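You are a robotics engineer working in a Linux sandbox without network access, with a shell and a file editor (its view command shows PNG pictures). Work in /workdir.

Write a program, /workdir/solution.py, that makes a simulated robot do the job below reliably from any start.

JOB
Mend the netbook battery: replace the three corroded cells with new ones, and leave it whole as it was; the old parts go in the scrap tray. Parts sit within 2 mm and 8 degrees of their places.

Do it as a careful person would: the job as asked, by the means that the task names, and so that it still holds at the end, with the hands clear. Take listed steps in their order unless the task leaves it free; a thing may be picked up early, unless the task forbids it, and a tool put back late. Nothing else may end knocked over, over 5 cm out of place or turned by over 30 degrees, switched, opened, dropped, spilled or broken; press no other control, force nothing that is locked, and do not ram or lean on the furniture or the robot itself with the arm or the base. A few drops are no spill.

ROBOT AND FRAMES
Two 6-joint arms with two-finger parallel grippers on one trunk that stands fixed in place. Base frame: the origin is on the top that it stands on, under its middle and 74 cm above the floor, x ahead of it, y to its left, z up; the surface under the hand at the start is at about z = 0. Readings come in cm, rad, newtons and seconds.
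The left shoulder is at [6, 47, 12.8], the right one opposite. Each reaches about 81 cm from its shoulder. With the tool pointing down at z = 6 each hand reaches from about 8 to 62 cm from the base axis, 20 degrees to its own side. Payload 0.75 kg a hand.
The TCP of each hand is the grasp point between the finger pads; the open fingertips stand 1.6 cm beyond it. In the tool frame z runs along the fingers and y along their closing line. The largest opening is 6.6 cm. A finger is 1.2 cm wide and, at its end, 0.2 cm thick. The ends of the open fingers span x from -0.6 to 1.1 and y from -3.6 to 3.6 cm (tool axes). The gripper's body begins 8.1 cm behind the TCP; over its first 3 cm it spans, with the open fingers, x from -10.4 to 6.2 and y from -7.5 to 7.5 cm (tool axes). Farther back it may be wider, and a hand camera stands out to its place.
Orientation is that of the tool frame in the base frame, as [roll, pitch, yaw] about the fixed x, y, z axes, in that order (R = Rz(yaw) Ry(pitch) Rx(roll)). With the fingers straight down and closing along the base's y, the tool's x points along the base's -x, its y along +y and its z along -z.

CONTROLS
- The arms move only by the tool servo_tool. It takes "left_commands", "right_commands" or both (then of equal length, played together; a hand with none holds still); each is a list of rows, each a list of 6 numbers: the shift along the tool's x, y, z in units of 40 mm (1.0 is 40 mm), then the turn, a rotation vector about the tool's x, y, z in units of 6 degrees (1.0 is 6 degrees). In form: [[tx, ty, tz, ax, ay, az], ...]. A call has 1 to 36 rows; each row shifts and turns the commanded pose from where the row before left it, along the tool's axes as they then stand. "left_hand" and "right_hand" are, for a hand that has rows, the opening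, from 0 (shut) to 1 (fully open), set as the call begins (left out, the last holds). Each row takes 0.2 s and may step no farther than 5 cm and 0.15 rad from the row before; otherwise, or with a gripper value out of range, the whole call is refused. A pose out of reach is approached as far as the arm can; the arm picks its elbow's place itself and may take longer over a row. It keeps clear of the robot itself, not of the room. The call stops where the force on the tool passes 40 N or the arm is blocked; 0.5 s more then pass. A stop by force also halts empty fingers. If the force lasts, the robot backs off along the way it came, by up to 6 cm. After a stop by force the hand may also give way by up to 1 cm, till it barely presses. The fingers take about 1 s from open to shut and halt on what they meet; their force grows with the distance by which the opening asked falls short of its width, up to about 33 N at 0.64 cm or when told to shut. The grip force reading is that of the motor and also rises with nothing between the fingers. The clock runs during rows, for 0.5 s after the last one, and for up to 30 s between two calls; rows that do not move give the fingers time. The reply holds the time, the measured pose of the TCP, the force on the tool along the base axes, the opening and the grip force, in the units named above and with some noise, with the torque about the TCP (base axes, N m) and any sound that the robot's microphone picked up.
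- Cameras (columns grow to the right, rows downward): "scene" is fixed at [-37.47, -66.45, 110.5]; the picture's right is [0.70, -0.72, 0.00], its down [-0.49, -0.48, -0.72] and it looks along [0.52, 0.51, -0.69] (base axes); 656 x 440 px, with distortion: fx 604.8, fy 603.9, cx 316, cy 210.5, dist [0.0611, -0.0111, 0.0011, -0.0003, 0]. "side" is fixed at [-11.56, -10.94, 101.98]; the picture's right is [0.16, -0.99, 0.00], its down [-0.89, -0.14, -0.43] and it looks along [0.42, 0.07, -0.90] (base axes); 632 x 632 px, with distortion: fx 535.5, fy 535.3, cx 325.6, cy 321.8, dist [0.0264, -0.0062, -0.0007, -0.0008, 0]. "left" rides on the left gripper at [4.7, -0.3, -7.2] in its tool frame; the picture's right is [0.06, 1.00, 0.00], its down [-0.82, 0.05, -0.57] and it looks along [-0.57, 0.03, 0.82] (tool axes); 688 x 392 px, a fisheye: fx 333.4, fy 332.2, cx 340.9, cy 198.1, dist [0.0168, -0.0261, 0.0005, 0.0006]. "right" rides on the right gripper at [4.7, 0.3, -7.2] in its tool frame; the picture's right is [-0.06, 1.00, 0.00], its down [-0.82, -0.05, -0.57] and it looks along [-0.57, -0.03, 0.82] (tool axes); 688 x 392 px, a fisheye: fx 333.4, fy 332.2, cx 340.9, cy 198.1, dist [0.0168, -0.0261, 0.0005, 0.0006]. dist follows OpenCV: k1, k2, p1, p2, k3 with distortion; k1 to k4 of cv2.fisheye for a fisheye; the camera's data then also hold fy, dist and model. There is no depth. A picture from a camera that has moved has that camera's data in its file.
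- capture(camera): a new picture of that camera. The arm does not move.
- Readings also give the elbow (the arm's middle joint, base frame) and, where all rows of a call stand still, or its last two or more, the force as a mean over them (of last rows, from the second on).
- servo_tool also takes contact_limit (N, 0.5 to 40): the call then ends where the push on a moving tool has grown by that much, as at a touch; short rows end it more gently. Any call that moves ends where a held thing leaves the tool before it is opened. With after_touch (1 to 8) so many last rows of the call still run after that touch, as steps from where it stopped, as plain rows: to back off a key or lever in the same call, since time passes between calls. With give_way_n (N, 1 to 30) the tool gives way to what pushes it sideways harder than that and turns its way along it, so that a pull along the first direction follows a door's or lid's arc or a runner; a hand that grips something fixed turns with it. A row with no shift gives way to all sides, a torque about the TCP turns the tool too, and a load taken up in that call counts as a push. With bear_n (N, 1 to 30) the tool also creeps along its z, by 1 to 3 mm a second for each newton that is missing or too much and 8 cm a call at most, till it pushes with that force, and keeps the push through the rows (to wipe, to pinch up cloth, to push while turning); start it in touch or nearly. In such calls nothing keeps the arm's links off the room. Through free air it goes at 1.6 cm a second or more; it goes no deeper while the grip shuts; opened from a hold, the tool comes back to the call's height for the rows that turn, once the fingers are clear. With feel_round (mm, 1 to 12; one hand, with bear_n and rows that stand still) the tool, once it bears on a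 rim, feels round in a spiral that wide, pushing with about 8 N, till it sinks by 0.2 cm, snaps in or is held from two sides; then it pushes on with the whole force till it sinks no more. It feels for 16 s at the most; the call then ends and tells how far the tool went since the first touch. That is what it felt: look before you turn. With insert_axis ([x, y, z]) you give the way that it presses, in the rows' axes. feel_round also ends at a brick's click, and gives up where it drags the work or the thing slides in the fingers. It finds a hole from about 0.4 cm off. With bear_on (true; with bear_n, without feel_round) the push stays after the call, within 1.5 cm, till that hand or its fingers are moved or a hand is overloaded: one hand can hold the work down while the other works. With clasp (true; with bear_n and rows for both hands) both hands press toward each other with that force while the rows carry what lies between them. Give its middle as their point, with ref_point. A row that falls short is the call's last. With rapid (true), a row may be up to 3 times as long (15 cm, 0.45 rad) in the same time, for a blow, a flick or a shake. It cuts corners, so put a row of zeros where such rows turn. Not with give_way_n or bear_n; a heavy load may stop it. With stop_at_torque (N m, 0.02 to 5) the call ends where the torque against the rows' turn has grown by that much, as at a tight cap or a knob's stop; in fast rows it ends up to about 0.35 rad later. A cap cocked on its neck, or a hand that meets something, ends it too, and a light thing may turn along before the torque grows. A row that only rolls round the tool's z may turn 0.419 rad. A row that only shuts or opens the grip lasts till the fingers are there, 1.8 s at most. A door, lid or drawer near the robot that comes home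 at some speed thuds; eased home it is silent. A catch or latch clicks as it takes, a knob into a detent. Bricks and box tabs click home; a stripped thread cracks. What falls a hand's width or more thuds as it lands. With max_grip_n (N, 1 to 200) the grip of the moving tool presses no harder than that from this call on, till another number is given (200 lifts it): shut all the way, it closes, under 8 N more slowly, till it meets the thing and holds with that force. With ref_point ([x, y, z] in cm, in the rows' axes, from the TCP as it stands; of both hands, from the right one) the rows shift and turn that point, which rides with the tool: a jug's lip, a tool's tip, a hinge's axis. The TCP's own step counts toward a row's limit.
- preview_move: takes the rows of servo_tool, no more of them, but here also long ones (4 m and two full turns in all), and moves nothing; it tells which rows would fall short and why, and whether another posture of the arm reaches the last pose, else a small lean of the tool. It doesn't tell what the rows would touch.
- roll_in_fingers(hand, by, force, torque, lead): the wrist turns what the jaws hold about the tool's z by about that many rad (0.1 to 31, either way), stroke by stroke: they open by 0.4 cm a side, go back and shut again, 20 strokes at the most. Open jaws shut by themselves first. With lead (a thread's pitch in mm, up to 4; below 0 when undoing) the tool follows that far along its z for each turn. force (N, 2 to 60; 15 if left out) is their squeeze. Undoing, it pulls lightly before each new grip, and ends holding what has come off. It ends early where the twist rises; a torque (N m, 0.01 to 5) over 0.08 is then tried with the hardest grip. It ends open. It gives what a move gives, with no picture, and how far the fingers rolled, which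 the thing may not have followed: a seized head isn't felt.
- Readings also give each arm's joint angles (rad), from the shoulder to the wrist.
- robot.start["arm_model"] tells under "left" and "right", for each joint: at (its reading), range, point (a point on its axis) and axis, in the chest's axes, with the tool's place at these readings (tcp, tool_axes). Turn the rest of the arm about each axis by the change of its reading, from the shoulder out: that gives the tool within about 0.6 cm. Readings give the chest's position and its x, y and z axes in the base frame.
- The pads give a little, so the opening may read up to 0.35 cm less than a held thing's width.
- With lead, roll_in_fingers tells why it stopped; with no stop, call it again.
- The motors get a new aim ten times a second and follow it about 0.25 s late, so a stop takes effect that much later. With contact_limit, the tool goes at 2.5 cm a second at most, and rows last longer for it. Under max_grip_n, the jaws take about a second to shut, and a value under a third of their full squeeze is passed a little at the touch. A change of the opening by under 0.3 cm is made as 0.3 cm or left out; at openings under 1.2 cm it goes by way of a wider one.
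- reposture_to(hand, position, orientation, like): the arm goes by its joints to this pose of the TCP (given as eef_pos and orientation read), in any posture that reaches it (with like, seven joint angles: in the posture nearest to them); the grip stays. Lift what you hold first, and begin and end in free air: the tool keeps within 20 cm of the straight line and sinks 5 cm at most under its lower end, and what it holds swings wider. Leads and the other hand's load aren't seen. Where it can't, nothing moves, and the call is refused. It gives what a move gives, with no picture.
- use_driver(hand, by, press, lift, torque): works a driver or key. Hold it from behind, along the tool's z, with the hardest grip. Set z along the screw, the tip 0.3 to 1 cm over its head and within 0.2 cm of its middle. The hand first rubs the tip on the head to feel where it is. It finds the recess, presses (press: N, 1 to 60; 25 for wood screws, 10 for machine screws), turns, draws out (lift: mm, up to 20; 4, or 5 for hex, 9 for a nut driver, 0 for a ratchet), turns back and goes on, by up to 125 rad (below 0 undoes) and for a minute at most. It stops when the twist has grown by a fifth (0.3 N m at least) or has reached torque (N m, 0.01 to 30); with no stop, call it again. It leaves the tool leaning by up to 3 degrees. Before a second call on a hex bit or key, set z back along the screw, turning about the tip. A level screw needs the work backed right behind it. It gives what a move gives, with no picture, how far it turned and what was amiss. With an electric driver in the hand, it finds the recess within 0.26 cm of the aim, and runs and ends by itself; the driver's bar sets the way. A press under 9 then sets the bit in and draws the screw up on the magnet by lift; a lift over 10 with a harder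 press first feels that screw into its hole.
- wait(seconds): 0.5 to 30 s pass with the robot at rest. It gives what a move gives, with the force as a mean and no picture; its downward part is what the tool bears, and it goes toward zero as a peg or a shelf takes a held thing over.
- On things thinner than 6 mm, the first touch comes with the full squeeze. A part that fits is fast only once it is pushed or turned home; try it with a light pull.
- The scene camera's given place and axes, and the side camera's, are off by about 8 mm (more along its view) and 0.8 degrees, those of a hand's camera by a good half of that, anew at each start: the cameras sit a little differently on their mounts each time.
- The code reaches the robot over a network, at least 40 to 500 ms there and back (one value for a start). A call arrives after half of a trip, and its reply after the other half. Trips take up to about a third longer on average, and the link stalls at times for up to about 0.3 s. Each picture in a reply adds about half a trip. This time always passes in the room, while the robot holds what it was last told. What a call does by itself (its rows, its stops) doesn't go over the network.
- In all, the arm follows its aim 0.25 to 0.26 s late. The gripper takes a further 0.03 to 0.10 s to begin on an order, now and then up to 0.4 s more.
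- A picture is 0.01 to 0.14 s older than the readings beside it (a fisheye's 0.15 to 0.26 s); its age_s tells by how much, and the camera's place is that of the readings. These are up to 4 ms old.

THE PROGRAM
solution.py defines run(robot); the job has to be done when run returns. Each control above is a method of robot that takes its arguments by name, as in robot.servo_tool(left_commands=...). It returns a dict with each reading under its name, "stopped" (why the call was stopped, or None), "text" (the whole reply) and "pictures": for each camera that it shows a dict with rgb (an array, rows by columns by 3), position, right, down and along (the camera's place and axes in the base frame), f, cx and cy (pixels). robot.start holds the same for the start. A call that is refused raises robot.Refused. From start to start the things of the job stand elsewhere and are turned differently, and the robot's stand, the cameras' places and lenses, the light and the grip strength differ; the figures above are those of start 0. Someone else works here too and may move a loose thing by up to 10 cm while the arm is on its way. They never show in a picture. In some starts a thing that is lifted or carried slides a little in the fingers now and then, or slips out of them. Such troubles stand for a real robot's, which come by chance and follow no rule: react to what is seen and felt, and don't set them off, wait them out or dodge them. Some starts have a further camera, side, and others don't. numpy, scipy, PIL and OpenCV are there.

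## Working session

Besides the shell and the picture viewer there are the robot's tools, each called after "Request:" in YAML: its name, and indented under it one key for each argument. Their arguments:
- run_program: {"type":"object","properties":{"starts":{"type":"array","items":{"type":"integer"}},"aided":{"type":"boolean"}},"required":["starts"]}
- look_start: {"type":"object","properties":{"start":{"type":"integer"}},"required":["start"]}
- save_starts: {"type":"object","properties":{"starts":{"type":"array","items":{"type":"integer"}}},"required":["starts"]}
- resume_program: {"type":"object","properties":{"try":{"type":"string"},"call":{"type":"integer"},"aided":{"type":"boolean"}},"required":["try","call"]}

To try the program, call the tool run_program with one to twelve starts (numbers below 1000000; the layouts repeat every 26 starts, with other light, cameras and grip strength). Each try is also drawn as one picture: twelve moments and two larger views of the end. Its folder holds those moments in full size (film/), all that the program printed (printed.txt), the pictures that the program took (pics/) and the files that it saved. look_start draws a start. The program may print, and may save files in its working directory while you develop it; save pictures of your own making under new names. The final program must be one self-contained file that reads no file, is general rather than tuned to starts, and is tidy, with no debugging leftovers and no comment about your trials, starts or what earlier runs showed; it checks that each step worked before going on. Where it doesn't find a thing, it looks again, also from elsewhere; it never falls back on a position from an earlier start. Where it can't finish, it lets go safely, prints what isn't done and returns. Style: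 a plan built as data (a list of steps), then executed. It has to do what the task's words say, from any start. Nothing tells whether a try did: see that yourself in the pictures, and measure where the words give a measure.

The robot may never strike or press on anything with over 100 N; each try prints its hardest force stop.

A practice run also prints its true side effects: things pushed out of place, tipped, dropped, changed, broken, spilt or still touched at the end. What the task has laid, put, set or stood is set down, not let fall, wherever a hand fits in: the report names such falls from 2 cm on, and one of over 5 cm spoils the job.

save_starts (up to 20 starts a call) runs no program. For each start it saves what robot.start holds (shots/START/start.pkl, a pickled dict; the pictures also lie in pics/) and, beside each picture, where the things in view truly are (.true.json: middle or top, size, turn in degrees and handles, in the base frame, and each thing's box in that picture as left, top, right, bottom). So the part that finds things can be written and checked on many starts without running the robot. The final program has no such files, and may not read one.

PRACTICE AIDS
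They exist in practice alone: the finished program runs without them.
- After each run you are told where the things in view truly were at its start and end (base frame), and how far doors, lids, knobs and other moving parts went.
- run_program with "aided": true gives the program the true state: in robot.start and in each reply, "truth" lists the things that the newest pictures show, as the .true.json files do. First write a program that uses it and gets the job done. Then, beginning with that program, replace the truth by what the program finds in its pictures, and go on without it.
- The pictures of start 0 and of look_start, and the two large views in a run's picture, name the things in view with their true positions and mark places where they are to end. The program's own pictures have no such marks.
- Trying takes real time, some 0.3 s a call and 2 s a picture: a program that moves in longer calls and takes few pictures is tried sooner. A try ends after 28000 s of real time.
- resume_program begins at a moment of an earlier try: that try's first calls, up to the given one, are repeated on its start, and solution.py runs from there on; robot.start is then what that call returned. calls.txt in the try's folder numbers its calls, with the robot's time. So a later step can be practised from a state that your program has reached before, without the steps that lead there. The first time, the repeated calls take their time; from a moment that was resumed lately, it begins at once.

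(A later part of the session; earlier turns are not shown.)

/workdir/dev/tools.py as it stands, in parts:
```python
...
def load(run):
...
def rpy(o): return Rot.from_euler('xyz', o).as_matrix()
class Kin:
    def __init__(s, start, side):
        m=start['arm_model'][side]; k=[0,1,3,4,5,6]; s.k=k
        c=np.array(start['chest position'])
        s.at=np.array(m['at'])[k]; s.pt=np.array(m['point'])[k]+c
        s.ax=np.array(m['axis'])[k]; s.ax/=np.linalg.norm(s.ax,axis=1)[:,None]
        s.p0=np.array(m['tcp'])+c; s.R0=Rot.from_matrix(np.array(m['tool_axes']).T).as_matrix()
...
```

View /workdir/view/a.png

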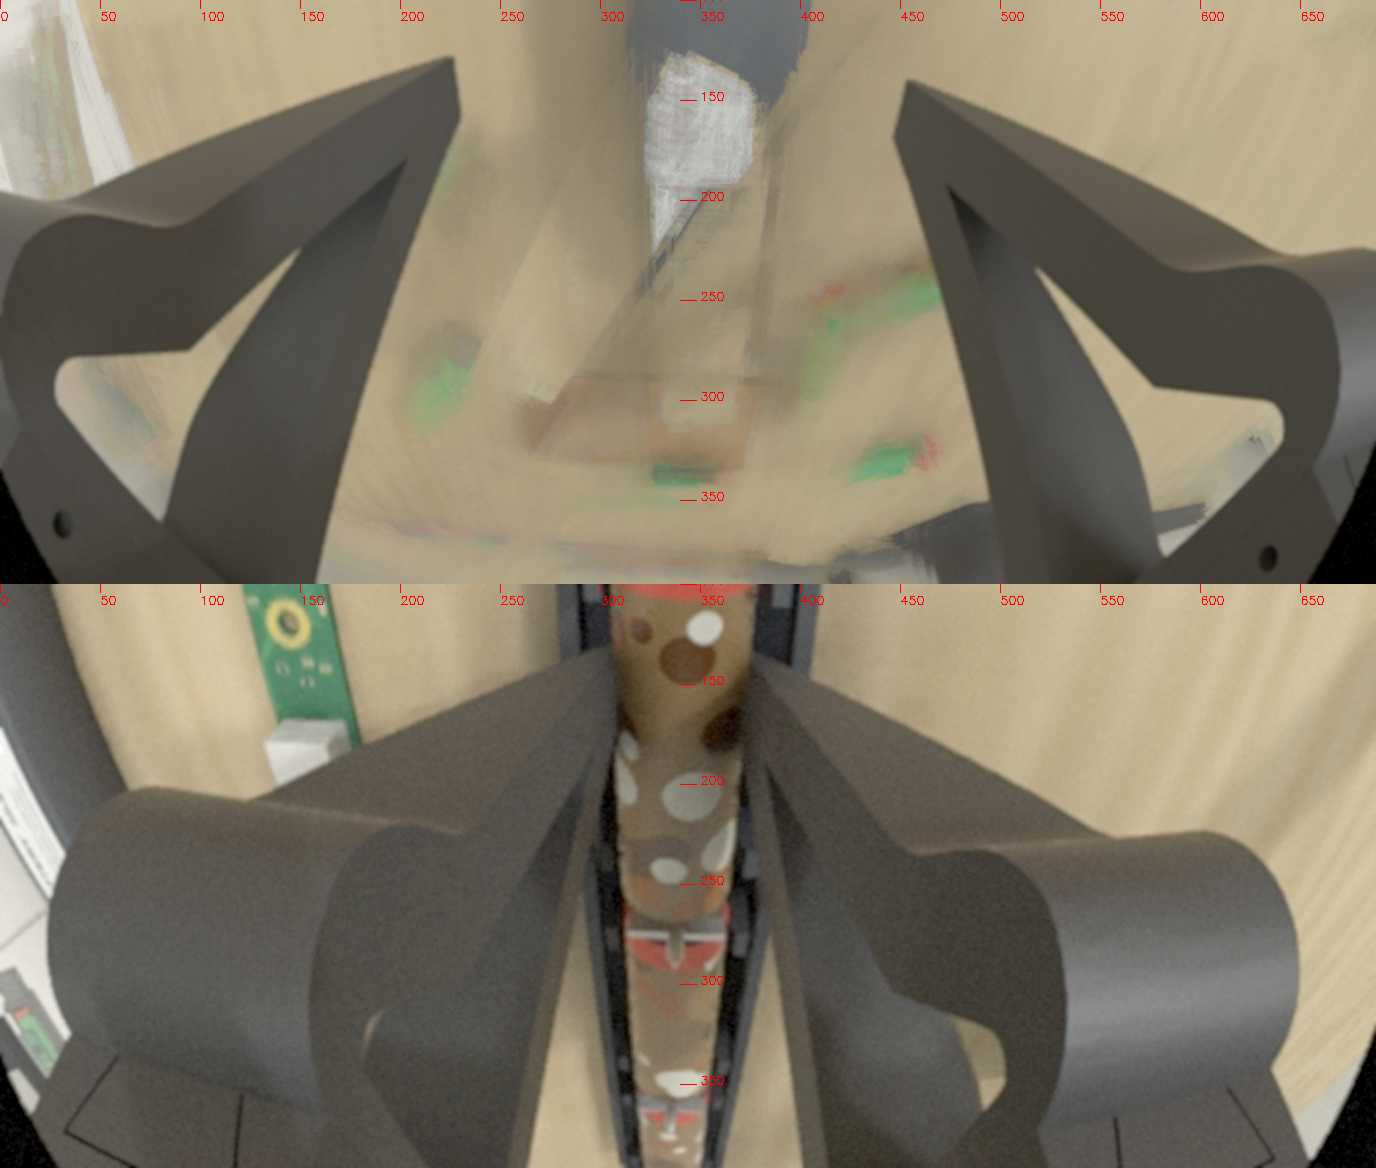

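```bash
cd /workdir; mkdir -p src; cat > src/10_geometry.py <<'EOF'
# ---------------------------------------------------------------- geometry

X, Y, Z = np.eye(3)
inv = np.linalg.inv
norm = np.linalg.norm


def turn(axis, degrees):
    return Rotation.from_rotvec(np.radians(degrees) * np.asarray(axis, float)).as_matrix()


def pose(R=np.eye(3), p=(0, 0, 0)):
    T = np.eye(4)
    T[:3, :3], T[:3, 3] = R, p
    return T


def shift(x=0.0, y=0.0, z=0.0):
    return pose(p=(x, y, z))


def flat(x, y, yaw, z=0.0):
    return pose(turn(Z, yaw), (x, y, z))


def from_twist(v):
    return pose(Rotation.from_rotvec(v[3:]).as_matrix(), v[:3])


def to_twist(T):
    return np.r_[T[:3, 3], Rotation.from_matrix(T[:3, :3]).as_rotvec()]


def apply(T, points):
    return np.asarray(points, float) @ T[:3, :3].T + T[:3, 3]


def unit(v):
    return v / (norm(v, axis=-1, keepdims=True) + 1e-12)


def yaw_of(T):
    return np.degrees(np.arctan2(T[1, 0], T[0, 0]))


def wrap(degrees, period=360.0):
    return (degrees + period / 2) % period - period / 2


def levelled(T, z=0.0):
    """The pose laid flat at height z."""
    return flat(T[0, 3], T[1, 3], yaw_of(T), z)


def spread(cm, degrees):
    """Standard deviations of a pose, as a twist."""
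    return np.r_[np.broadcast_to(cm, 3), np.radians(np.broadcast_to(degrees, 3))]


EOF
cat > src/20_vision.py <<'EOF'
# ---------------------------------------------------------------- pictures

WOOD = np.array([165.0, 140.0, 92.0])
# Each kind of edge: colour weights that read higher inside than outside, and the least step.
EDGE_KINDS = {
    "dark": ((-1.0, 0.0, 0.55), 14),
    "finger": ((-1.0, -0.3, 0.3), 25),
    "white": ((0.2, 0.3, 0.5), 25),
    "green": ((-1.0, 1.0, 0.0), 12),
    "red": ((1.0, -1.0, 0.0), 25),
    "gold": ((1.0, 0.3, -0.6), 25),
}


class View:
    """A picture with its lens model; T is the camera's stated pose in the base frame."""

    def __init__(self, picture):
        self.raw = np.asarray(picture["rgb"], np.float32)
        self.rgb = self.raw
        self.size = np.array(self.raw.shape[1::-1])
        self.f = np.array([picture["f"], picture.get("fy", picture["f"])])
        self.c = np.array([picture["cx"], picture["cy"]])
        self.k = np.r_[picture.get("dist", []), np.zeros(5)][:5]
        self.fisheye = picture.get("model") == "fisheye"
        axes = np.c_[picture["right"], picture["down"], picture["along"]]
        self.T = pose(Rotation.from_matrix(axes).as_matrix(), picture["position"])
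        self.hidden = np.zeros(self.raw.shape[:2], bool)

    def balance(self, gain):
        self.rgb = (self.raw * gain).astype(np.float32)

    def wood_gain(self):
        """Channel gains that give the table top its usual colour."""
        px = self.raw[::4, ::4].reshape(-1, 3)
        r, g, b = px.T + 1
        wood = (r > 70) & (g / r > 0.66) & (g / r < 1.02) & (b / g < 0.8) & (b / g > 0.4)
        return WOOD / np.median(px[wood], axis=0) if wood.sum() > 200 else np.ones(3)

    def _bend(self, m):
        k = self.k
        r2 = (m * m).sum(-1, keepdims=True)
        if self.fisheye:
            return m * (1 + r2 * (k[0] + r2 * (k[1] + r2 * (k[2] + r2 * k[3]))))
        skew = 2 * m.prod(-1, keepdims=True) * k[[2, 3]] + (r2 + 2 * m * m) * k[[3, 2]]
        return m * (1 + r2 * (k[0] + r2 * (k[1] + r2 * k[4]))) + skew

    def project(self, P):
        """Pixels of points given in the camera's frame."""
        if self.fisheye:
            r = norm(P[..., :2], axis=-1, keepdims=True) + 1e-9
            m = P[..., :2] / r * np.minimum(np.arctan2(r, P[..., 2:]), 1.6)
        else:
            m = np.clip(P[..., :2] / np.maximum(P[..., 2:], 1e-3), -1.3, 1.3)
        return self._bend(m) * self.f + self.c

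    def rays(self, uv):
        target = (np.asarray(uv, float) - self.c) / self.f
        m = target.copy()
        for _ in range(8):
            m += target - self._bend(m)
        if self.fisheye:
            angle = norm(m, axis=-1, keepdims=True) + 1e-9
            return np.concatenate([m / angle * np.sin(angle), np.cos(angle)], -1)
        return unit(np.concatenate([m, np.ones_like(m[..., :1])], -1))

    def sees(self, uv, margin=3):
        """Which pixels lie in the picture and are not behind the fingers."""
        inside = ((uv > margin) & (uv < self.size - 1 - margin)).all(-1)
        if self.fisheye:
            inside &= norm((uv - self.c) / self.f, axis=-1) < 1.0
        ij = np.clip(np.rint(uv).astype(int), 0, self.size - 1)
        return inside & ~self.hidden[ij[..., 1], ij[..., 0]]

    def sample(self, uv):
        flat_uv = uv.reshape(-1, uv.shape[-2], 2).astype(np.float32)
        colours = cv2.remap(self.rgb, flat_uv[..., 0], flat_uv[..., 1], cv2.INTER_LINEAR,
                            borderMode=cv2.BORDER_REPLICATE)
        return colours.reshape(uv.shape[:-1] + (3,))


class Edges:
    """Points on a thing's edges, each with its tangent, its inward direction and its kind."""

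    def __init__(self, P=(), along=(), inward=(), kind=()):
        self.P, self.along, self.inward = (np.reshape(a, (-1, 3)).astype(float) for a in (P, along, inward))
        self.kind = np.broadcast_to(np.asarray(kind, "U8"), len(self.P))

    def __add__(self, other):
        return Edges(*(np.concatenate([getattr(self, a), getattr(other, a)])
                       for a in ("P", "along", "inward", "kind")))

    def __getitem__(self, keep):
        return Edges(self.P[keep], self.along[keep], self.inward[keep], self.kind[keep])

    def __len__(self):
        return len(self.P)


def line(a, b, inward, kind, step=0.3, trim=0.12):
    a, b = np.array(a, float), np.array(b, float)
    length = norm(b - a)
    n = max(1, int(round(length / step)))
    trim = min(trim / length, 0.4)
    t = trim + (1 - 2 * trim) * (np.arange(n) + 0.5) / n
    return Edges(a + t[:, None] * (b - a), np.tile((b - a) / length, (n, 1)), np.tile(inward, (n, 1)), kind)


def rectangle(x0, x1, y0, y1, z, kind, step=0.3, end_step=0.15):
    return (line((x0, y0, z), (x1, y0, z), Y, kind, step) + line((x0, y1, z), (x1, y1, z), -Y, kind, step)
            + line((x0, y0, z), (x0, y1, z), X, kind, end_step)
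            + line((x1, y0, z), (x1, y1, z), -X, kind, end_step))


def arc(centre, u, v, radius, kind, count=16, inward=None, angles=(0, 360)):
    a = np.radians(angles[0] + (angles[1] - angles[0]) * (np.arange(count) + 0.5) / count)[:, None]
    out = np.cos(a) * u + np.sin(a) * v
    inward = -out if inward is None else np.tile(inward, (count, 1))
    return Edges(centre + radius * out, np.cos(a) * v - np.sin(a) * u, inward, kind)


def box(x, y, z):
    """A box from three ranges; a single number stands for plus and minus that much."""
    return np.array([(-r, r) if np.isscalar(r) else sorted(r) for r in (x, y, z)], float).T


def box_entry(eye, points, boxes):
    """Where the sight line to each point first enters a box, as a share of the way there."""
    first = np.full(len(points), np.inf)
    d = points - eye
    d = np.where(np.abs(d) < 1e-9, 1e-9, d)
    for lo, hi in boxes:
        a, b = (lo - eye) / d, (hi - eye) / d
        near, far = np.minimum(a, b).max(1), np.maximum(a, b).min(1)
        first = np.where((near < far) & (far > 0), np.minimum(first, near), first)
    return first


def outline(boxes, eye, kind, others=(), step=0.4, end_step=0.15):
    """The edges of these boxes that stand out against the background, seen from eye."""
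    edges = Edges()
    for lo, hi in boxes:
        for axis in range(3):
            i, j = (axis + 1) % 3, (axis + 2) % 3
            for si, sj in ((0, 0), (0, 1), (1, 0), (1, 1)):
                a = lo.copy()
                a[i], a[j] = (lo, hi)[si][i], (lo, hi)[sj][j]
                ni, nj = np.eye(3)[i] * (2 * si - 1), np.eye(3)[j] * (2 * sj - 1)
                if (ni @ (eye - a) > 0) != (nj @ (eye - a) > 0):
                    b = a.copy()
                    b[axis] = hi[axis]
                    edges += line(a, b, -(ni + nj), kind, end_step if axis else step)
    sight = edges.P - eye
    out = unit(np.cross(edges.along, sight))
    out *= -np.sign((out * edges.inward).sum(1, keepdims=True))
    edges.inward = -out
    clear = np.ones(len(edges), bool)
    for gap in (0.001, 0.012):
        beside = edges.P + out * gap * norm(sight, axis=1, keepdims=True)
        clear &= np.isinf(box_entry(eye, beside, list(boxes) + list(others)))
    return edges[clear]


def unhidden(edges, eye, boxes, margin=0.1):
    """The edge points that these boxes do not cover."""
    keep = np.ones(len(edges), bool)
    for side in (-margin, 0, margin):
        keep &= box_entry(eye, edges.P + side * unit(edges.inward), boxes) > 0.997
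    return edges[keep]


def edge_profiles(view, T, edges, reach):
    """How strongly the picture shows each edge at every pixel along its normal."""
    P = apply(T, edges.P)
    uv = view.project(P)
    tangent = unit(view.project(P + 0.01 * edges.along @ T[:3, :3].T) - uv)
    normal = tangent[:, ::-1] * (1, -1)
    inward = view.project(P + 0.01 * edges.inward @ T[:3, :3].T) - uv
    normal *= np.where((normal * inward).sum(1, keepdims=True) > 0, -1, 1)
    steps = np.arange(-reach - 3, reach + 4)
    track = uv[:, None] + steps[None, :, None] * normal[:, None]
    colours = sum(view.sample(track + side * tangent[:, None]) for side in (-1.2, 0, 1.2)) / 3
    weights = np.array([EDGE_KINDS[k][0] for k in edges.kind])
    least = np.array([EDGE_KINDS[k][1] for k in edges.kind])[:, None]
    level = np.einsum("nsc,nc->ns", colours, weights)
    slope = level[:, 2:-4] - level[:, 4:-2] + 0.5 * (level[:, 1:-5] - level[:, 5:-1])
    step = level[:, :-6] - level[:, 6:]
    dark = np.isin(edges.kind, ("dark", "finger"))[:, None]
    grey = np.abs(colours[:, :-6, 0] - colours[:, :-6, 2])
    fitting = np.where(dark, np.clip((42 - grey) / 18, 0, 1) * np.clip((150 - colours[:, :-6, 1]) / 30, 0, 1), 1)
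    strength = np.clip(slope / least, 0, None) * (step > least) * fitting * view.sees(track[:, 3:-3])
    return uv, normal, slope, strength


def pixel_jacobian(view, T, edges, uv, normal):
    """Pixels that each edge point moves along its normal for a twist in the thing's frame."""
    moves = [np.broadcast_to(e, edges.P.shape) for e in np.eye(3)] + [np.cross(e, edges.P) for e in np.eye(3)]
    return np.stack([((view.project(apply(T, edges.P + 1e-4 * m)) - uv) * normal).sum(1) / 1e-4
                     for m in moves], 1)


class Fit:
    """A thing's pose in the camera's frame, the share of its edges found, and its standard deviations."""

    def __init__(self, T, share=0.0, count=0, sd=None):
        self.T, self.share, self.count = T, share, count
        self.sd = np.full(6, np.inf) if sd is None else sd


def visible_edges(view, T, model):
    edges = model(inv(T)[:3, 3])
    return edges[view.sees(view.project(apply(T, edges.P)))]


def search_pose(view, T, model, ranges):
    """The best pose on a grid of twists round T; ranges gives (half range, step) by twist index."""
    edges = visible_edges(view, T, model)
    if len(edges) < 8:
        return T
    grids = np.meshgrid(*[np.arange(-round(r / s), round(r / s) + 1) * s for r, s in ranges.values()])
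    twists = np.zeros((grids[0].size, 6))
    twists[:, list(ranges)] = np.stack([g.ravel() for g in grids], 1)
    uv, normal, _, _ = edge_profiles(view, T, edges, 0)
    moved = twists @ pixel_jacobian(view, T, edges, uv, normal).T
    reach = int(min(np.abs(moved).max(), 90)) + 1
    strength = np.minimum(edge_profiles(view, T, edges, reach)[3], 2.5).astype(np.float32)
    strength = cv2.GaussianBlur(cv2.dilate(strength, np.ones((1, 3))), (9, 1), 2)
    index = np.clip(np.rint(moved).astype(int) + reach, 0, 2 * reach)
    score = strength[np.arange(len(edges)), index].sum(1)
    return T @ from_twist(twists[score.argmax()])


def find_edges(view, T, edges, reach):
    """The offset in pixels of the likeliest picture edge from each model edge."""
    uv, normal, slope, strength = edge_profiles(view, T, edges, reach + 1)
    offsets = np.arange(-reach, reach + 1)
    peak = (slope[:, 1:-1] >= slope[:, :-2]) & (slope[:, 1:-1] >= slope[:, 2:])
    score = np.sqrt(strength[:, 1:-1]) * peak * np.exp(-0.5 * (offsets / (0.8 * reach)) ** 2)
    rows, best = np.arange(len(edges)), score.argmax(1)
    a, b, c = (slope[rows, best + i] for i in range(3))
    offset = offsets[best] + np.clip(0.5 * (a - c) / np.minimum(a - 2 * b + c, -1e-6), -0.5, 0.5)
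    return uv, normal, offset, score[rows, best] > 0.3


def fit_pose(view, prior, model, sd, start=None, reaches=(12, 8, 5, 3, 3)):
    """Refines a pose on the picture's edges; sd says how far it may stray from the prior."""
    T = prior if start is None else start
    for reach in reaches:
        edges = visible_edges(view, T, model)
        if len(edges) < 8:
            return Fit(T)
        uv, normal, offset, found = find_edges(view, T, edges, reach)
        J = pixel_jacobian(view, T, edges, uv, normal)
        strayed, step = to_twist(inv(prior) @ T), np.zeros(6)
        for scale in np.geomspace(reach, max(0.5, reach / 6), 5):
            w = found / (1 + ((offset - J @ step) / scale) ** 2) ** 2 / 1.5
            H = J.T @ (J * w[:, None]) + np.diag(sd ** -2.0)
            step = np.linalg.solve(H, J.T @ (w * offset) - strayed / sd ** 2)
        T = T @ from_twist(step)
    good = found & (np.abs(offset - J @ step) < 1.2)
    return Fit(T, good.mean(), int(good.sum()), np.sqrt(np.diag(inv(H))))


EOF
cat > src/00_head.py <<'EOF'
import cv2
import numpy as np
from scipy.spatial.transform import Rotation

EOF
cat > dev/lib.py <<'EOF'
import sys, glob, pickle; sys.path.insert(0,'/workdir/dev')
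from tools import load, rpy
from scipy.optimize import least_squares
for _f in sorted(glob.glob('/workdir/src/*.py')): exec(compile(open(_f).read(), _f, 'exec'))
np.set_printoptions(precision=3, suppress=True, linewidth=170)
def views(run,cam='left'):
    out=[]; gain=None
    for i,(n,kw,r) in enumerate(load(run)):
        if 'left_eef_pos' in r: last=r
        if cam in r.get('pictures',{}):
            v=View(r['pictures'][cam]); v.r=last; v.truth=r.get('truth'); v.i=i; v.balance(v.wood_gain()); out.append(v)
    return out
def tool(r,side='left'): return pose(rpy(r[side+'_orientation']),r[side+'_eef_pos'])
def tt(v,name):
    for t in v.truth or []:
        if t['name']==name: return flat(t['centre'][0],t['centre'][1],t['yaw'])
def save(n,im): cv2.imwrite(n,np.clip(im,0,255).astype(np.uint8)[...,::-1])
def ortho(v,Tco,z,xr,yr,px=40):
    A,B=np.meshgrid(np.arange(xr[0],xr[1],1/px),np.arange(yr[1],yr[0],-1/px))
    uv=v.project(apply(Tco,np.stack([A,B,A*0+z],-1))).astype(np.float32)
    return cv2.remap(v.rgb,uv[...,0],uv[...,1],cv2.INTER_CUBIC)
def draw(v,items,s=2,gamma=0.7,crop=None):
    im=(255*np.clip(v.rgb/255,0,1)**gamma).astype(np.uint8)
    im[v.hidden]=im[v.hidden]//2+np.array([0,0,60],np.uint8)
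    im=cv2.resize(im,None,fx=s,fy=s,interpolation=cv2.INTER_CUBIC)
    for T,model in items:
        e=visible_edges(v,T,model)
        if not len(e): continue
        uv,n,off,ok=find_edges(v,T,e,3)
        for p,o,k in zip(uv,off,ok):
            cv2.circle(im,tuple(np.rint(((p+0.5)*s-0.5)*8).astype(int)),9,(0,255,255) if k and abs(o)<1.2 else (255,0,255),-1,cv2.LINE_AA,3)
    if crop: im=im[int(crop[1]*s):int(crop[3]*s),int(crop[0]*s):int(crop[2]*s)]
    return im
def grid(ims,cols):
    h=max(i.shape[0] for i in ims); w=max(i.shape[1] for i in ims)
    W=np.zeros((h*((len(ims)+cols-1)//cols),w*cols,3),np.uint8)
    for k,i in enumerate(ims): W[h*(k//cols):h*(k//cols)+i.shape[0],w*(k%cols):w*(k%cols)+i.shape[1]]=np.clip(i,0,255)
    return W
def deg(v): return np.r_[v[:3],np.degrees(v[3:])]
def calib(obs, make, x0, sds, iters=3, reach=3):
    """obs: list of [view, T, prior, sd]; make(x)->model. Joint refinement of shape parameters (Schur)."""
    x=np.array(x0,float)
    for it in range(iters):
        H=np.diag(np.array(sds)**-2.0); g=-(x-np.array(x0))/np.array(sds)**2; rs=[]
        for o in obs:
            v,T,prior,sd=o[:4]
            mk=(lambda x:make(x,o[4])) if len(o)>4 else make
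            f=fit_pose(v,prior,mk(x),sd,T,(reach+1,reach,reach)); o[1]=T=f.T
            e=visible_edges(v,T,mk(x))
            if len(e)<8: continue
            uv,n,off,ok=find_edges(v,T,e,reach); J=pixel_jacobian(v,T,e,uv,n); K=[]
            for i in range(len(x)):
                x2=x.copy(); x2[i]+=1e-3; e2=mk(x2)(inv(T)[:3,3])
                d=norm(e.P[:,None]-e2.P[None],axis=2)+(e.kind[:,None]!=e2.kind[None]); j=d.argmin(1)
                K.append(np.where(d.min(1)<0.005,((v.project(apply(T,e2.P[j]))-uv)*n).sum(1)/1e-3,0))
            K=np.array(K).T; w=ok/(1+(off/(reach/3))**2)**2
            A=J.T@(J*w[:,None])+np.diag(sd**-2.0); B=J.T@(K*w[:,None]); a=J.T@(w*off)-to_twist(inv(prior)@T)/sd**2
            H+=K.T@(K*w[:,None])-B.T@np.linalg.solve(A,B); g+=K.T@(w*off)-B.T@np.linalg.solve(A,a); rs.append(off[ok])
        x+=np.linalg.solve(H,g); print('x',x,'mad %.3f'%np.median(np.abs(np.concatenate(rs))))
    print('sd',np.sqrt(np.diag(inv(H))))
    return x
EOF
cat > dev/t3.py <<'EOF'
from lib import *
def mount(side):
    s=1 if side=='left' else -1
    return pose(Rotation.from_matrix(np.array([[0.0598*s,0.9982,0],[-0.8175,0.049*s,-0.5738],[-0.5728,0.0343*s,0.819]]).T).as_matrix(),[4.74,-0.3*s,-7.22])
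def make(x):
    x0,x1,zt,x2,x3,y3,y1,x4=x
    e=Edges()
    for s in (-1,1):
        e+=line((x0,3.3*s,zt),(x1,3.3*s,zt),-Z,'finger',0.06)+line((x0,3.3*s,zt),(x2,3.3*s,-2),X,'finger',0.15)+line((x2,3.3*s,-2),(x4,3.3*s,-4.5),X,'finger',0.2)+line((x1,y1*s,zt),(x3,y3*s,-2),-X,'finger',0.15)
    return lambda eye:e
x=[0.03,1.02,1.4,-0.75,1.6,5.0,3.45,-1.1]
obs=[]
for s in range(26):
    st=pickle.load(open(f'shots/{s}/start.pkl','rb'))
    for c in ('left','right'):
        v=View(st['pictures'][c]); v.balance(v.wood_gain()); P=inv(mount(c))
        T=search_pose(v,P,make(x),{0:(1.2,.08),1:(1,.08),2:(1.2,.12)})
        f=fit_pose(v,P,make(x),spread(0.35,0.35),T); obs.append([v,f.T,P,spread(0.35,0.35)])
x=calib(obs,make,x,[.5]*8,4,6); x=calib(obs,make,x,[.5]*8,3,3)
D=[]
for o in obs:
    f=fit_pose(o[0],o[2],make(x),o[3],o[1]); D.append(np.r_[deg(to_twist(inv(f.T)@o[2]))[:6],f.share])
D=np.array(D); print('mean',D.mean(0),'\nsd',D.std(0),'\nmin',D.min(0),'\nmax',D.max(0), f.sd)
print('left',D[0::2].mean(0),'right',D[1::2].mean(0))
save('view/a.png',grid([draw(o[0],[(o[1],make(x))],1.2,crop=(0,90,688,392)) for o in obs[:4]],2))
EOF
python3 dev/t3.py
```

```text
x [-0.097  1.     1.485 -0.709  1.793  4.285  3.116 -1.134] mad 0.385
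x [-0.103  0.962  1.427 -0.694  1.788  4.238  3.215 -1.121] mad 0.127
x [-0.103  0.96   1.427 -0.693  1.788  4.235  3.22  -1.121] mad 0.122
x [-0.103  0.96   1.427 -0.693  1.788  4.236  3.216 -1.122] mad 0.121
sd [0.048 0.05  0.048 0.048 0.05  0.041 0.05  0.048]
x [-0.102  0.972  1.425 -0.691  1.782  4.254  3.182 -1.121] mad 0.117
x [-0.102  0.977  1.425 -0.691  1.779  4.263  3.169 -1.12 ] mad 0.116
x [-0.102  0.979  1.425 -0.691  1.777  4.268  3.164 -1.12 ] mad 0.116
sd [0.048 0.05  0.048 0.048 0.05  0.043 0.051 0.048]
mean [-0.001  0.065 -0.003 -0.09  -0.019 -0.046  0.944] 
sd [0.348 0.329 0.479 0.423 0.264 0.248 0.062] 
min [-0.753 -0.701 -1.051 -1.14  -0.617 -0.573  0.722] 
max [0.759 0.733 1.262 0.748 0.494 0.536 0.994] [0.007 0.006 0.016 0.003 0.004 0.002]
left [-0.03   0.174 -0.082  0.061 -0.068 -0.118  0.951] right [ 0.028 -0.043  0.077 -0.241  0.029  0.026  0.937]
```

```bash
cd /workdir; ls; ls dev src runs view | head -150; wc -l src/* dev/*.py
```

```text
dev
pics
runs
shots
solution.py
src
start0
view
dev:
base.py
e1.py
e2.py
e3.py
e4.py
e5.py
e6.py
e7.py
e8.py
id1.py
id2.py
id3.py
lib.py
logger.py
mont.py
t1.py
t2.py
t3.py
tools.py
vis0.py

runs:
003_start0
004_start0
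005_start0
006_start0
007_start0
007_start26
007_start52
008_start0
009_start0
010_start0

src:
00_head.py
10_geometry.py
20_vision.py

view:
a.png
b.png
    4 src/00_head.py
   59 src/10_geometry.py
  263 src/20_vision.py
  105 dev/base.py
   33 dev/e1.py
   16 dev/e2.py
   14 dev/e3.py
   15 dev/e4.py
   16 dev/e5.py
   28 dev/e6.py
   23 dev/e7.py
   33 dev/e8.py
   23 dev/id1.py
   16 dev/id2.py
   38 dev/id3.py
   61 dev/lib.py
   13 dev/logger.py
   17 dev/mont.py
   18 dev/t1.py
   19 dev/t2.py
   25 dev/t3.py
   36 dev/tools.py
   38 dev/vis0.py
  913 total
```

```bash
cd /workdir; cat src/00_head.py src/10_geometry.py src/20_vision.py
```

```text
import cv2
import numpy as np
from scipy.spatial.transform import Rotation

# ---------------------------------------------------------------- geometry

X, Y, Z = np.eye(3)
inv = np.linalg.inv
norm = np.linalg.norm


def turn(axis, degrees):
    return Rotation.from_rotvec(np.radians(degrees) * np.asarray(axis, float)).as_matrix()


def pose(R=np.eye(3), p=(0, 0, 0)):
    T = np.eye(4)
    T[:3, :3], T[:3, 3] = R, p
    return T


def shift(x=0.0, y=0.0, z=0.0):
    return pose(p=(x, y, z))


def flat(x, y, yaw, z=0.0):
    return pose(turn(Z, yaw), (x, y, z))


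def from_twist(v):
    return pose(Rotation.from_rotvec(v[3:]).as_matrix(), v[:3])


def to_twist(T):
    return np.r_[T[:3, 3], Rotation.from_matrix(T[:3, :3]).as_rotvec()]


def apply(T, points):
    return np.asarray(points, float) @ T[:3, :3].T + T[:3, 3]


def unit(v):
    return v / (norm(v, axis=-1, keepdims=True) + 1e-12)


def yaw_of(T):
    return np.degrees(np.arctan2(T[1, 0], T[0, 0]))


def wrap(degrees, period=360.0):
    return (degrees + period / 2) % period - period / 2


def levelled(T, z=0.0):
    """The pose laid flat at height z."""
    return flat(T[0, 3], T[1, 3], yaw_of(T), z)


def spread(cm, degrees):
    """Standard deviations of a pose, as a twist."""
    return np.r_[np.broadcast_to(cm, 3), np.radians(np.broadcast_to(degrees, 3))]


# ---------------------------------------------------------------- pictures

WOOD = np.array([165.0, 140.0, 92.0])
# Each kind of edge: colour weights that read higher inside than outside, and the least step.
EDGE_KINDS = {
    "dark": ((-1.0, 0.0, 0.55), 14),
    "finger": ((-1.0, -0.3, 0.3), 25),
    "white": ((0.2, 0.3, 0.5), 25),
    "green": ((-1.0, 1.0, 0.0), 12),
    "red": ((1.0, -1.0, 0.0), 25),
    "gold": ((1.0, 0.3, -0.6), 25),
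}


class View:
    """A picture with its lens model; T is the camera's stated pose in the base frame."""

    def __init__(self, picture):
        self.raw = np.asarray(picture["rgb"], np.float32)
        self.rgb = self.raw
        self.size = np.array(self.raw.shape[1::-1])
        self.f = np.array([picture["f"], picture.get("fy", picture["f"])])
        self.c = np.array([picture["cx"], picture["cy"]])
        self.k = np.r_[picture.get("dist", []), np.zeros(5)][:5]
        self.fisheye = picture.get("model") == "fisheye"
        axes = np.c_[picture["right"], picture["down"], picture["along"]]
        self.T = pose(Rotation.from_matrix(axes).as_matrix(), picture["position"])
        self.hidden = np.zeros(self.raw.shape[:2], bool)

    def balance(self, gain):
        self.rgb = (self.raw * gain).astype(np.float32)

    def wood_gain(self):
        """Channel gains that give the table top its usual colour."""
        px = self.raw[::4, ::4].reshape(-1, 3)
        r, g, b = px.T + 1
        wood = (r > 70) & (g / r > 0.66) & (g / r < 1.02) & (b / g < 0.8) & (b / g > 0.4)
        return WOOD / np.median(px[wood], axis=0) if wood.sum() > 200 else np.ones(3)

    def _bend(self, m):
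        k = self.k
        r2 = (m * m).sum(-1, keepdims=True)
        if self.fisheye:
            return m * (1 + r2 * (k[0] + r2 * (k[1] + r2 * (k[2] + r2 * k[3]))))
        skew = 2 * m.prod(-1, keepdims=True) * k[[2, 3]] + (r2 + 2 * m * m) * k[[3, 2]]
        return m * (1 + r2 * (k[0] + r2 * (k[1] + r2 * k[4]))) + skew

    def project(self, P):
        """Pixels of points given in the camera's frame."""
        if self.fisheye:
            r = norm(P[..., :2], axis=-1, keepdims=True) + 1e-9
            m = P[..., :2] / r * np.minimum(np.arctan2(r, P[..., 2:]), 1.6)
        else:
            m = np.clip(P[..., :2] / np.maximum(P[..., 2:], 1e-3), -1.3, 1.3)
        return self._bend(m) * self.f + self.c

    def rays(self, uv):
        target = (np.asarray(uv, float) - self.c) / self.f
        m = target.copy()
        for _ in range(8):
            m += target - self._bend(m)
        if self.fisheye:
            angle = norm(m, axis=-1, keepdims=True) + 1e-9
            return np.concatenate([m / angle * np.sin(angle), np.cos(angle)], -1)
        return unit(np.concatenate([m, np.ones_like(m[..., :1])], -1))

    def sees(self, uv, margin=3):
        """Which pixels lie in the picture and are not behind the fingers."""
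        inside = ((uv > margin) & (uv < self.size - 1 - margin)).all(-1)
        if self.fisheye:
            inside &= norm((uv - self.c) / self.f, axis=-1) < 1.0
        ij = np.clip(np.rint(uv).astype(int), 0, self.size - 1)
        return inside & ~self.hidden[ij[..., 1], ij[..., 0]]

    def sample(self, uv):
        flat_uv = uv.reshape(-1, uv.shape[-2], 2).astype(np.float32)
        colours = cv2.remap(self.rgb, flat_uv[..., 0], flat_uv[..., 1], cv2.INTER_LINEAR,
                            borderMode=cv2.BORDER_REPLICATE)
        return colours.reshape(uv.shape[:-1] + (3,))


class Edges:
    """Points on a thing's edges, each with its tangent, its inward direction and its kind."""

    def __init__(self, P=(), along=(), inward=(), kind=()):
        self.P, self.along, self.inward = (np.reshape(a, (-1, 3)).astype(float) for a in (P, along, inward))
        self.kind = np.broadcast_to(np.asarray(kind, "U8"), len(self.P))

    def __add__(self, other):
        return Edges(*(np.concatenate([getattr(self, a), getattr(other, a)])
                       for a in ("P", "along", "inward", "kind")))

    def __getitem__(self, keep):
        return Edges(self.P[keep], self.along[keep], self.inward[keep], self.kind[keep])

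    def __len__(self):
        return len(self.P)


def line(a, b, inward, kind, step=0.3, trim=0.12):
    a, b = np.array(a, float), np.array(b, float)
    length = norm(b - a)
    n = max(1, int(round(length / step)))
    trim = min(trim / length, 0.4)
    t = trim + (1 - 2 * trim) * (np.arange(n) + 0.5) / n
    return Edges(a + t[:, None] * (b - a), np.tile((b - a) / length, (n, 1)), np.tile(inward, (n, 1)), kind)


def rectangle(x0, x1, y0, y1, z, kind, step=0.3, end_step=0.15):
    return (line((x0, y0, z), (x1, y0, z), Y, kind, step) + line((x0, y1, z), (x1, y1, z), -Y, kind, step)
            + line((x0, y0, z), (x0, y1, z), X, kind, end_step)
            + line((x1, y0, z), (x1, y1, z), -X, kind, end_step))


def arc(centre, u, v, radius, kind, count=16, inward=None, angles=(0, 360)):
    a = np.radians(angles[0] + (angles[1] - angles[0]) * (np.arange(count) + 0.5) / count)[:, None]
    out = np.cos(a) * u + np.sin(a) * v
    inward = -out if inward is None else np.tile(inward, (count, 1))
    return Edges(centre + radius * out, np.cos(a) * v - np.sin(a) * u, inward, kind)


def box(x, y, z):
    """A box from three ranges; a single number stands for plus and minus that much."""
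    return np.array([(-r, r) if np.isscalar(r) else sorted(r) for r in (x, y, z)], float).T


def box_entry(eye, points, boxes):
    """Where the sight line to each point first enters a box, as a share of the way there."""
    first = np.full(len(points), np.inf)
    d = points - eye
    d = np.where(np.abs(d) < 1e-9, 1e-9, d)
    for lo, hi in boxes:
        a, b = (lo - eye) / d, (hi - eye) / d
        near, far = np.minimum(a, b).max(1), np.maximum(a, b).min(1)
        first = np.where((near < far) & (far > 0), np.minimum(first, near), first)
    return first


def outline(boxes, eye, kind, others=(), step=0.4, end_step=0.15):
    """The edges of these boxes that stand out against the background, seen from eye."""
    edges = Edges()
    for lo, hi in boxes:
        for axis in range(3):
            i, j = (axis + 1) % 3, (axis + 2) % 3
            for si, sj in ((0, 0), (0, 1), (1, 0), (1, 1)):
                a = lo.copy()
                a[i], a[j] = (lo, hi)[si][i], (lo, hi)[sj][j]
                ni, nj = np.eye(3)[i] * (2 * si - 1), np.eye(3)[j] * (2 * sj - 1)
                if (ni @ (eye - a) > 0) != (nj @ (eye - a) > 0):
                    b = a.copy()
                    b[axis] = hi[axis]
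                    edges += line(a, b, -(ni + nj), kind, end_step if axis else step)
    sight = edges.P - eye
    out = unit(np.cross(edges.along, sight))
    out *= -np.sign((out * edges.inward).sum(1, keepdims=True))
    edges.inward = -out
    clear = np.ones(len(edges), bool)
    for gap in (0.001, 0.012):
        beside = edges.P + out * gap * norm(sight, axis=1, keepdims=True)
        clear &= np.isinf(box_entry(eye, beside, list(boxes) + list(others)))
    return edges[clear]


def unhidden(edges, eye, boxes, margin=0.1):
    """The edge points that these boxes do not cover."""
    keep = np.ones(len(edges), bool)
    for side in (-margin, 0, margin):
        keep &= box_entry(eye, edges.P + side * unit(edges.inward), boxes) > 0.997
    return edges[keep]


def edge_profiles(view, T, edges, reach):
    """How strongly the picture shows each edge at every pixel along its normal."""
    P = apply(T, edges.P)
    uv = view.project(P)
    tangent = unit(view.project(P + 0.01 * edges.along @ T[:3, :3].T) - uv)
    normal = tangent[:, ::-1] * (1, -1)
    inward = view.project(P + 0.01 * edges.inward @ T[:3, :3].T) - uv
    normal *= np.where((normal * inward).sum(1, keepdims=True) > 0, -1, 1)
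    steps = np.arange(-reach - 3, reach + 4)
    track = uv[:, None] + steps[None, :, None] * normal[:, None]
    colours = sum(view.sample(track + side * tangent[:, None]) for side in (-1.2, 0, 1.2)) / 3
    weights = np.array([EDGE_KINDS[k][0] for k in edges.kind])
    least = np.array([EDGE_KINDS[k][1] for k in edges.kind])[:, None]
    level = np.einsum("nsc,nc->ns", colours, weights)
    slope = level[:, 2:-4] - level[:, 4:-2] + 0.5 * (level[:, 1:-5] - level[:, 5:-1])
    step = level[:, :-6] - level[:, 6:]
    dark = np.isin(edges.kind, ("dark", "finger"))[:, None]
    grey = np.abs(colours[:, :-6, 0] - colours[:, :-6, 2])
    fitting = np.where(dark, np.clip((42 - grey) / 18, 0, 1) * np.clip((150 - colours[:, :-6, 1]) / 30, 0, 1), 1)
    strength = np.clip(slope / least, 0, None) * (step > least) * fitting * view.sees(track[:, 3:-3])
    return uv, normal, slope, strength


def pixel_jacobian(view, T, edges, uv, normal):
    """Pixels that each edge point moves along its normal for a twist in the thing's frame."""
    moves = [np.broadcast_to(e, edges.P.shape) for e in np.eye(3)] + [np.cross(e, edges.P) for e in np.eye(3)]
    return np.stack([((view.project(apply(T, edges.P + 1e-4 * m)) - uv) * normal).sum(1) / 1e-4
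                     for m in moves], 1)


class Fit:
    """A thing's pose in the camera's frame, the share of its edges found, and its standard deviations."""

    def __init__(self, T, share=0.0, count=0, sd=None):
        self.T, self.share, self.count = T, share, count
        self.sd = np.full(6, np.inf) if sd is None else sd


def visible_edges(view, T, model):
    edges = model(inv(T)[:3, 3])
    return edges[view.sees(view.project(apply(T, edges.P)))]


def search_pose(view, T, model, ranges):
    """The best pose on a grid of twists round T; ranges gives (half range, step) by twist index."""
    edges = visible_edges(view, T, model)
    if len(edges) < 8:
        return T
    grids = np.meshgrid(*[np.arange(-round(r / s), round(r / s) + 1) * s for r, s in ranges.values()])
    twists = np.zeros((grids[0].size, 6))
    twists[:, list(ranges)] = np.stack([g.ravel() for g in grids], 1)
    uv, normal, _, _ = edge_profiles(view, T, edges, 0)
    moved = twists @ pixel_jacobian(view, T, edges, uv, normal).T
    reach = int(min(np.abs(moved).max(), 90)) + 1
    strength = np.minimum(edge_profiles(view, T, edges, reach)[3], 2.5).astype(np.float32)
    strength = cv2.GaussianBlur(cv2.dilate(strength, np.ones((1, 3))), (9, 1), 2)
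    index = np.clip(np.rint(moved).astype(int) + reach, 0, 2 * reach)
    score = strength[np.arange(len(edges)), index].sum(1)
    return T @ from_twist(twists[score.argmax()])


def find_edges(view, T, edges, reach):
    """The offset in pixels of the likeliest picture edge from each model edge."""
    uv, normal, slope, strength = edge_profiles(view, T, edges, reach + 1)
    offsets = np.arange(-reach, reach + 1)
    peak = (slope[:, 1:-1] >= slope[:, :-2]) & (slope[:, 1:-1] >= slope[:, 2:])
    score = np.sqrt(strength[:, 1:-1]) * peak * np.exp(-0.5 * (offsets / (0.8 * reach)) ** 2)
    rows, best = np.arange(len(edges)), score.argmax(1)
    a, b, c = (slope[rows, best + i] for i in range(3))
    offset = offsets[best] + np.clip(0.5 * (a - c) / np.minimum(a - 2 * b + c, -1e-6), -0.5, 0.5)
    return uv, normal, offset, score[rows, best] > 0.3


def fit_pose(view, prior, model, sd, start=None, reaches=(12, 8, 5, 3, 3)):
    """Refines a pose on the picture's edges; sd says how far it may stray from the prior."""
    T = prior if start is None else start
    for reach in reaches:
        edges = visible_edges(view, T, model)
        if len(edges) < 8:
            return Fit(T)
        uv, normal, offset, found = find_edges(view, T, edges, reach)
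        J = pixel_jacobian(view, T, edges, uv, normal)
        strayed, step = to_twist(inv(prior) @ T), np.zeros(6)
        for scale in np.geomspace(reach, max(0.5, reach / 6), 5):
            w = found / (1 + ((offset - J @ step) / scale) ** 2) ** 2 / 1.5
            H = J.T @ (J * w[:, None]) + np.diag(sd ** -2.0)
            step = np.linalg.solve(H, J.T @ (w * offset) - strayed / sd ** 2)
        T = T @ from_twist(step)
    good = found & (np.abs(offset - J @ step) < 1.2)
    return Fit(T, good.mean(), int(good.sum()), np.sqrt(np.diag(inv(H))))
```

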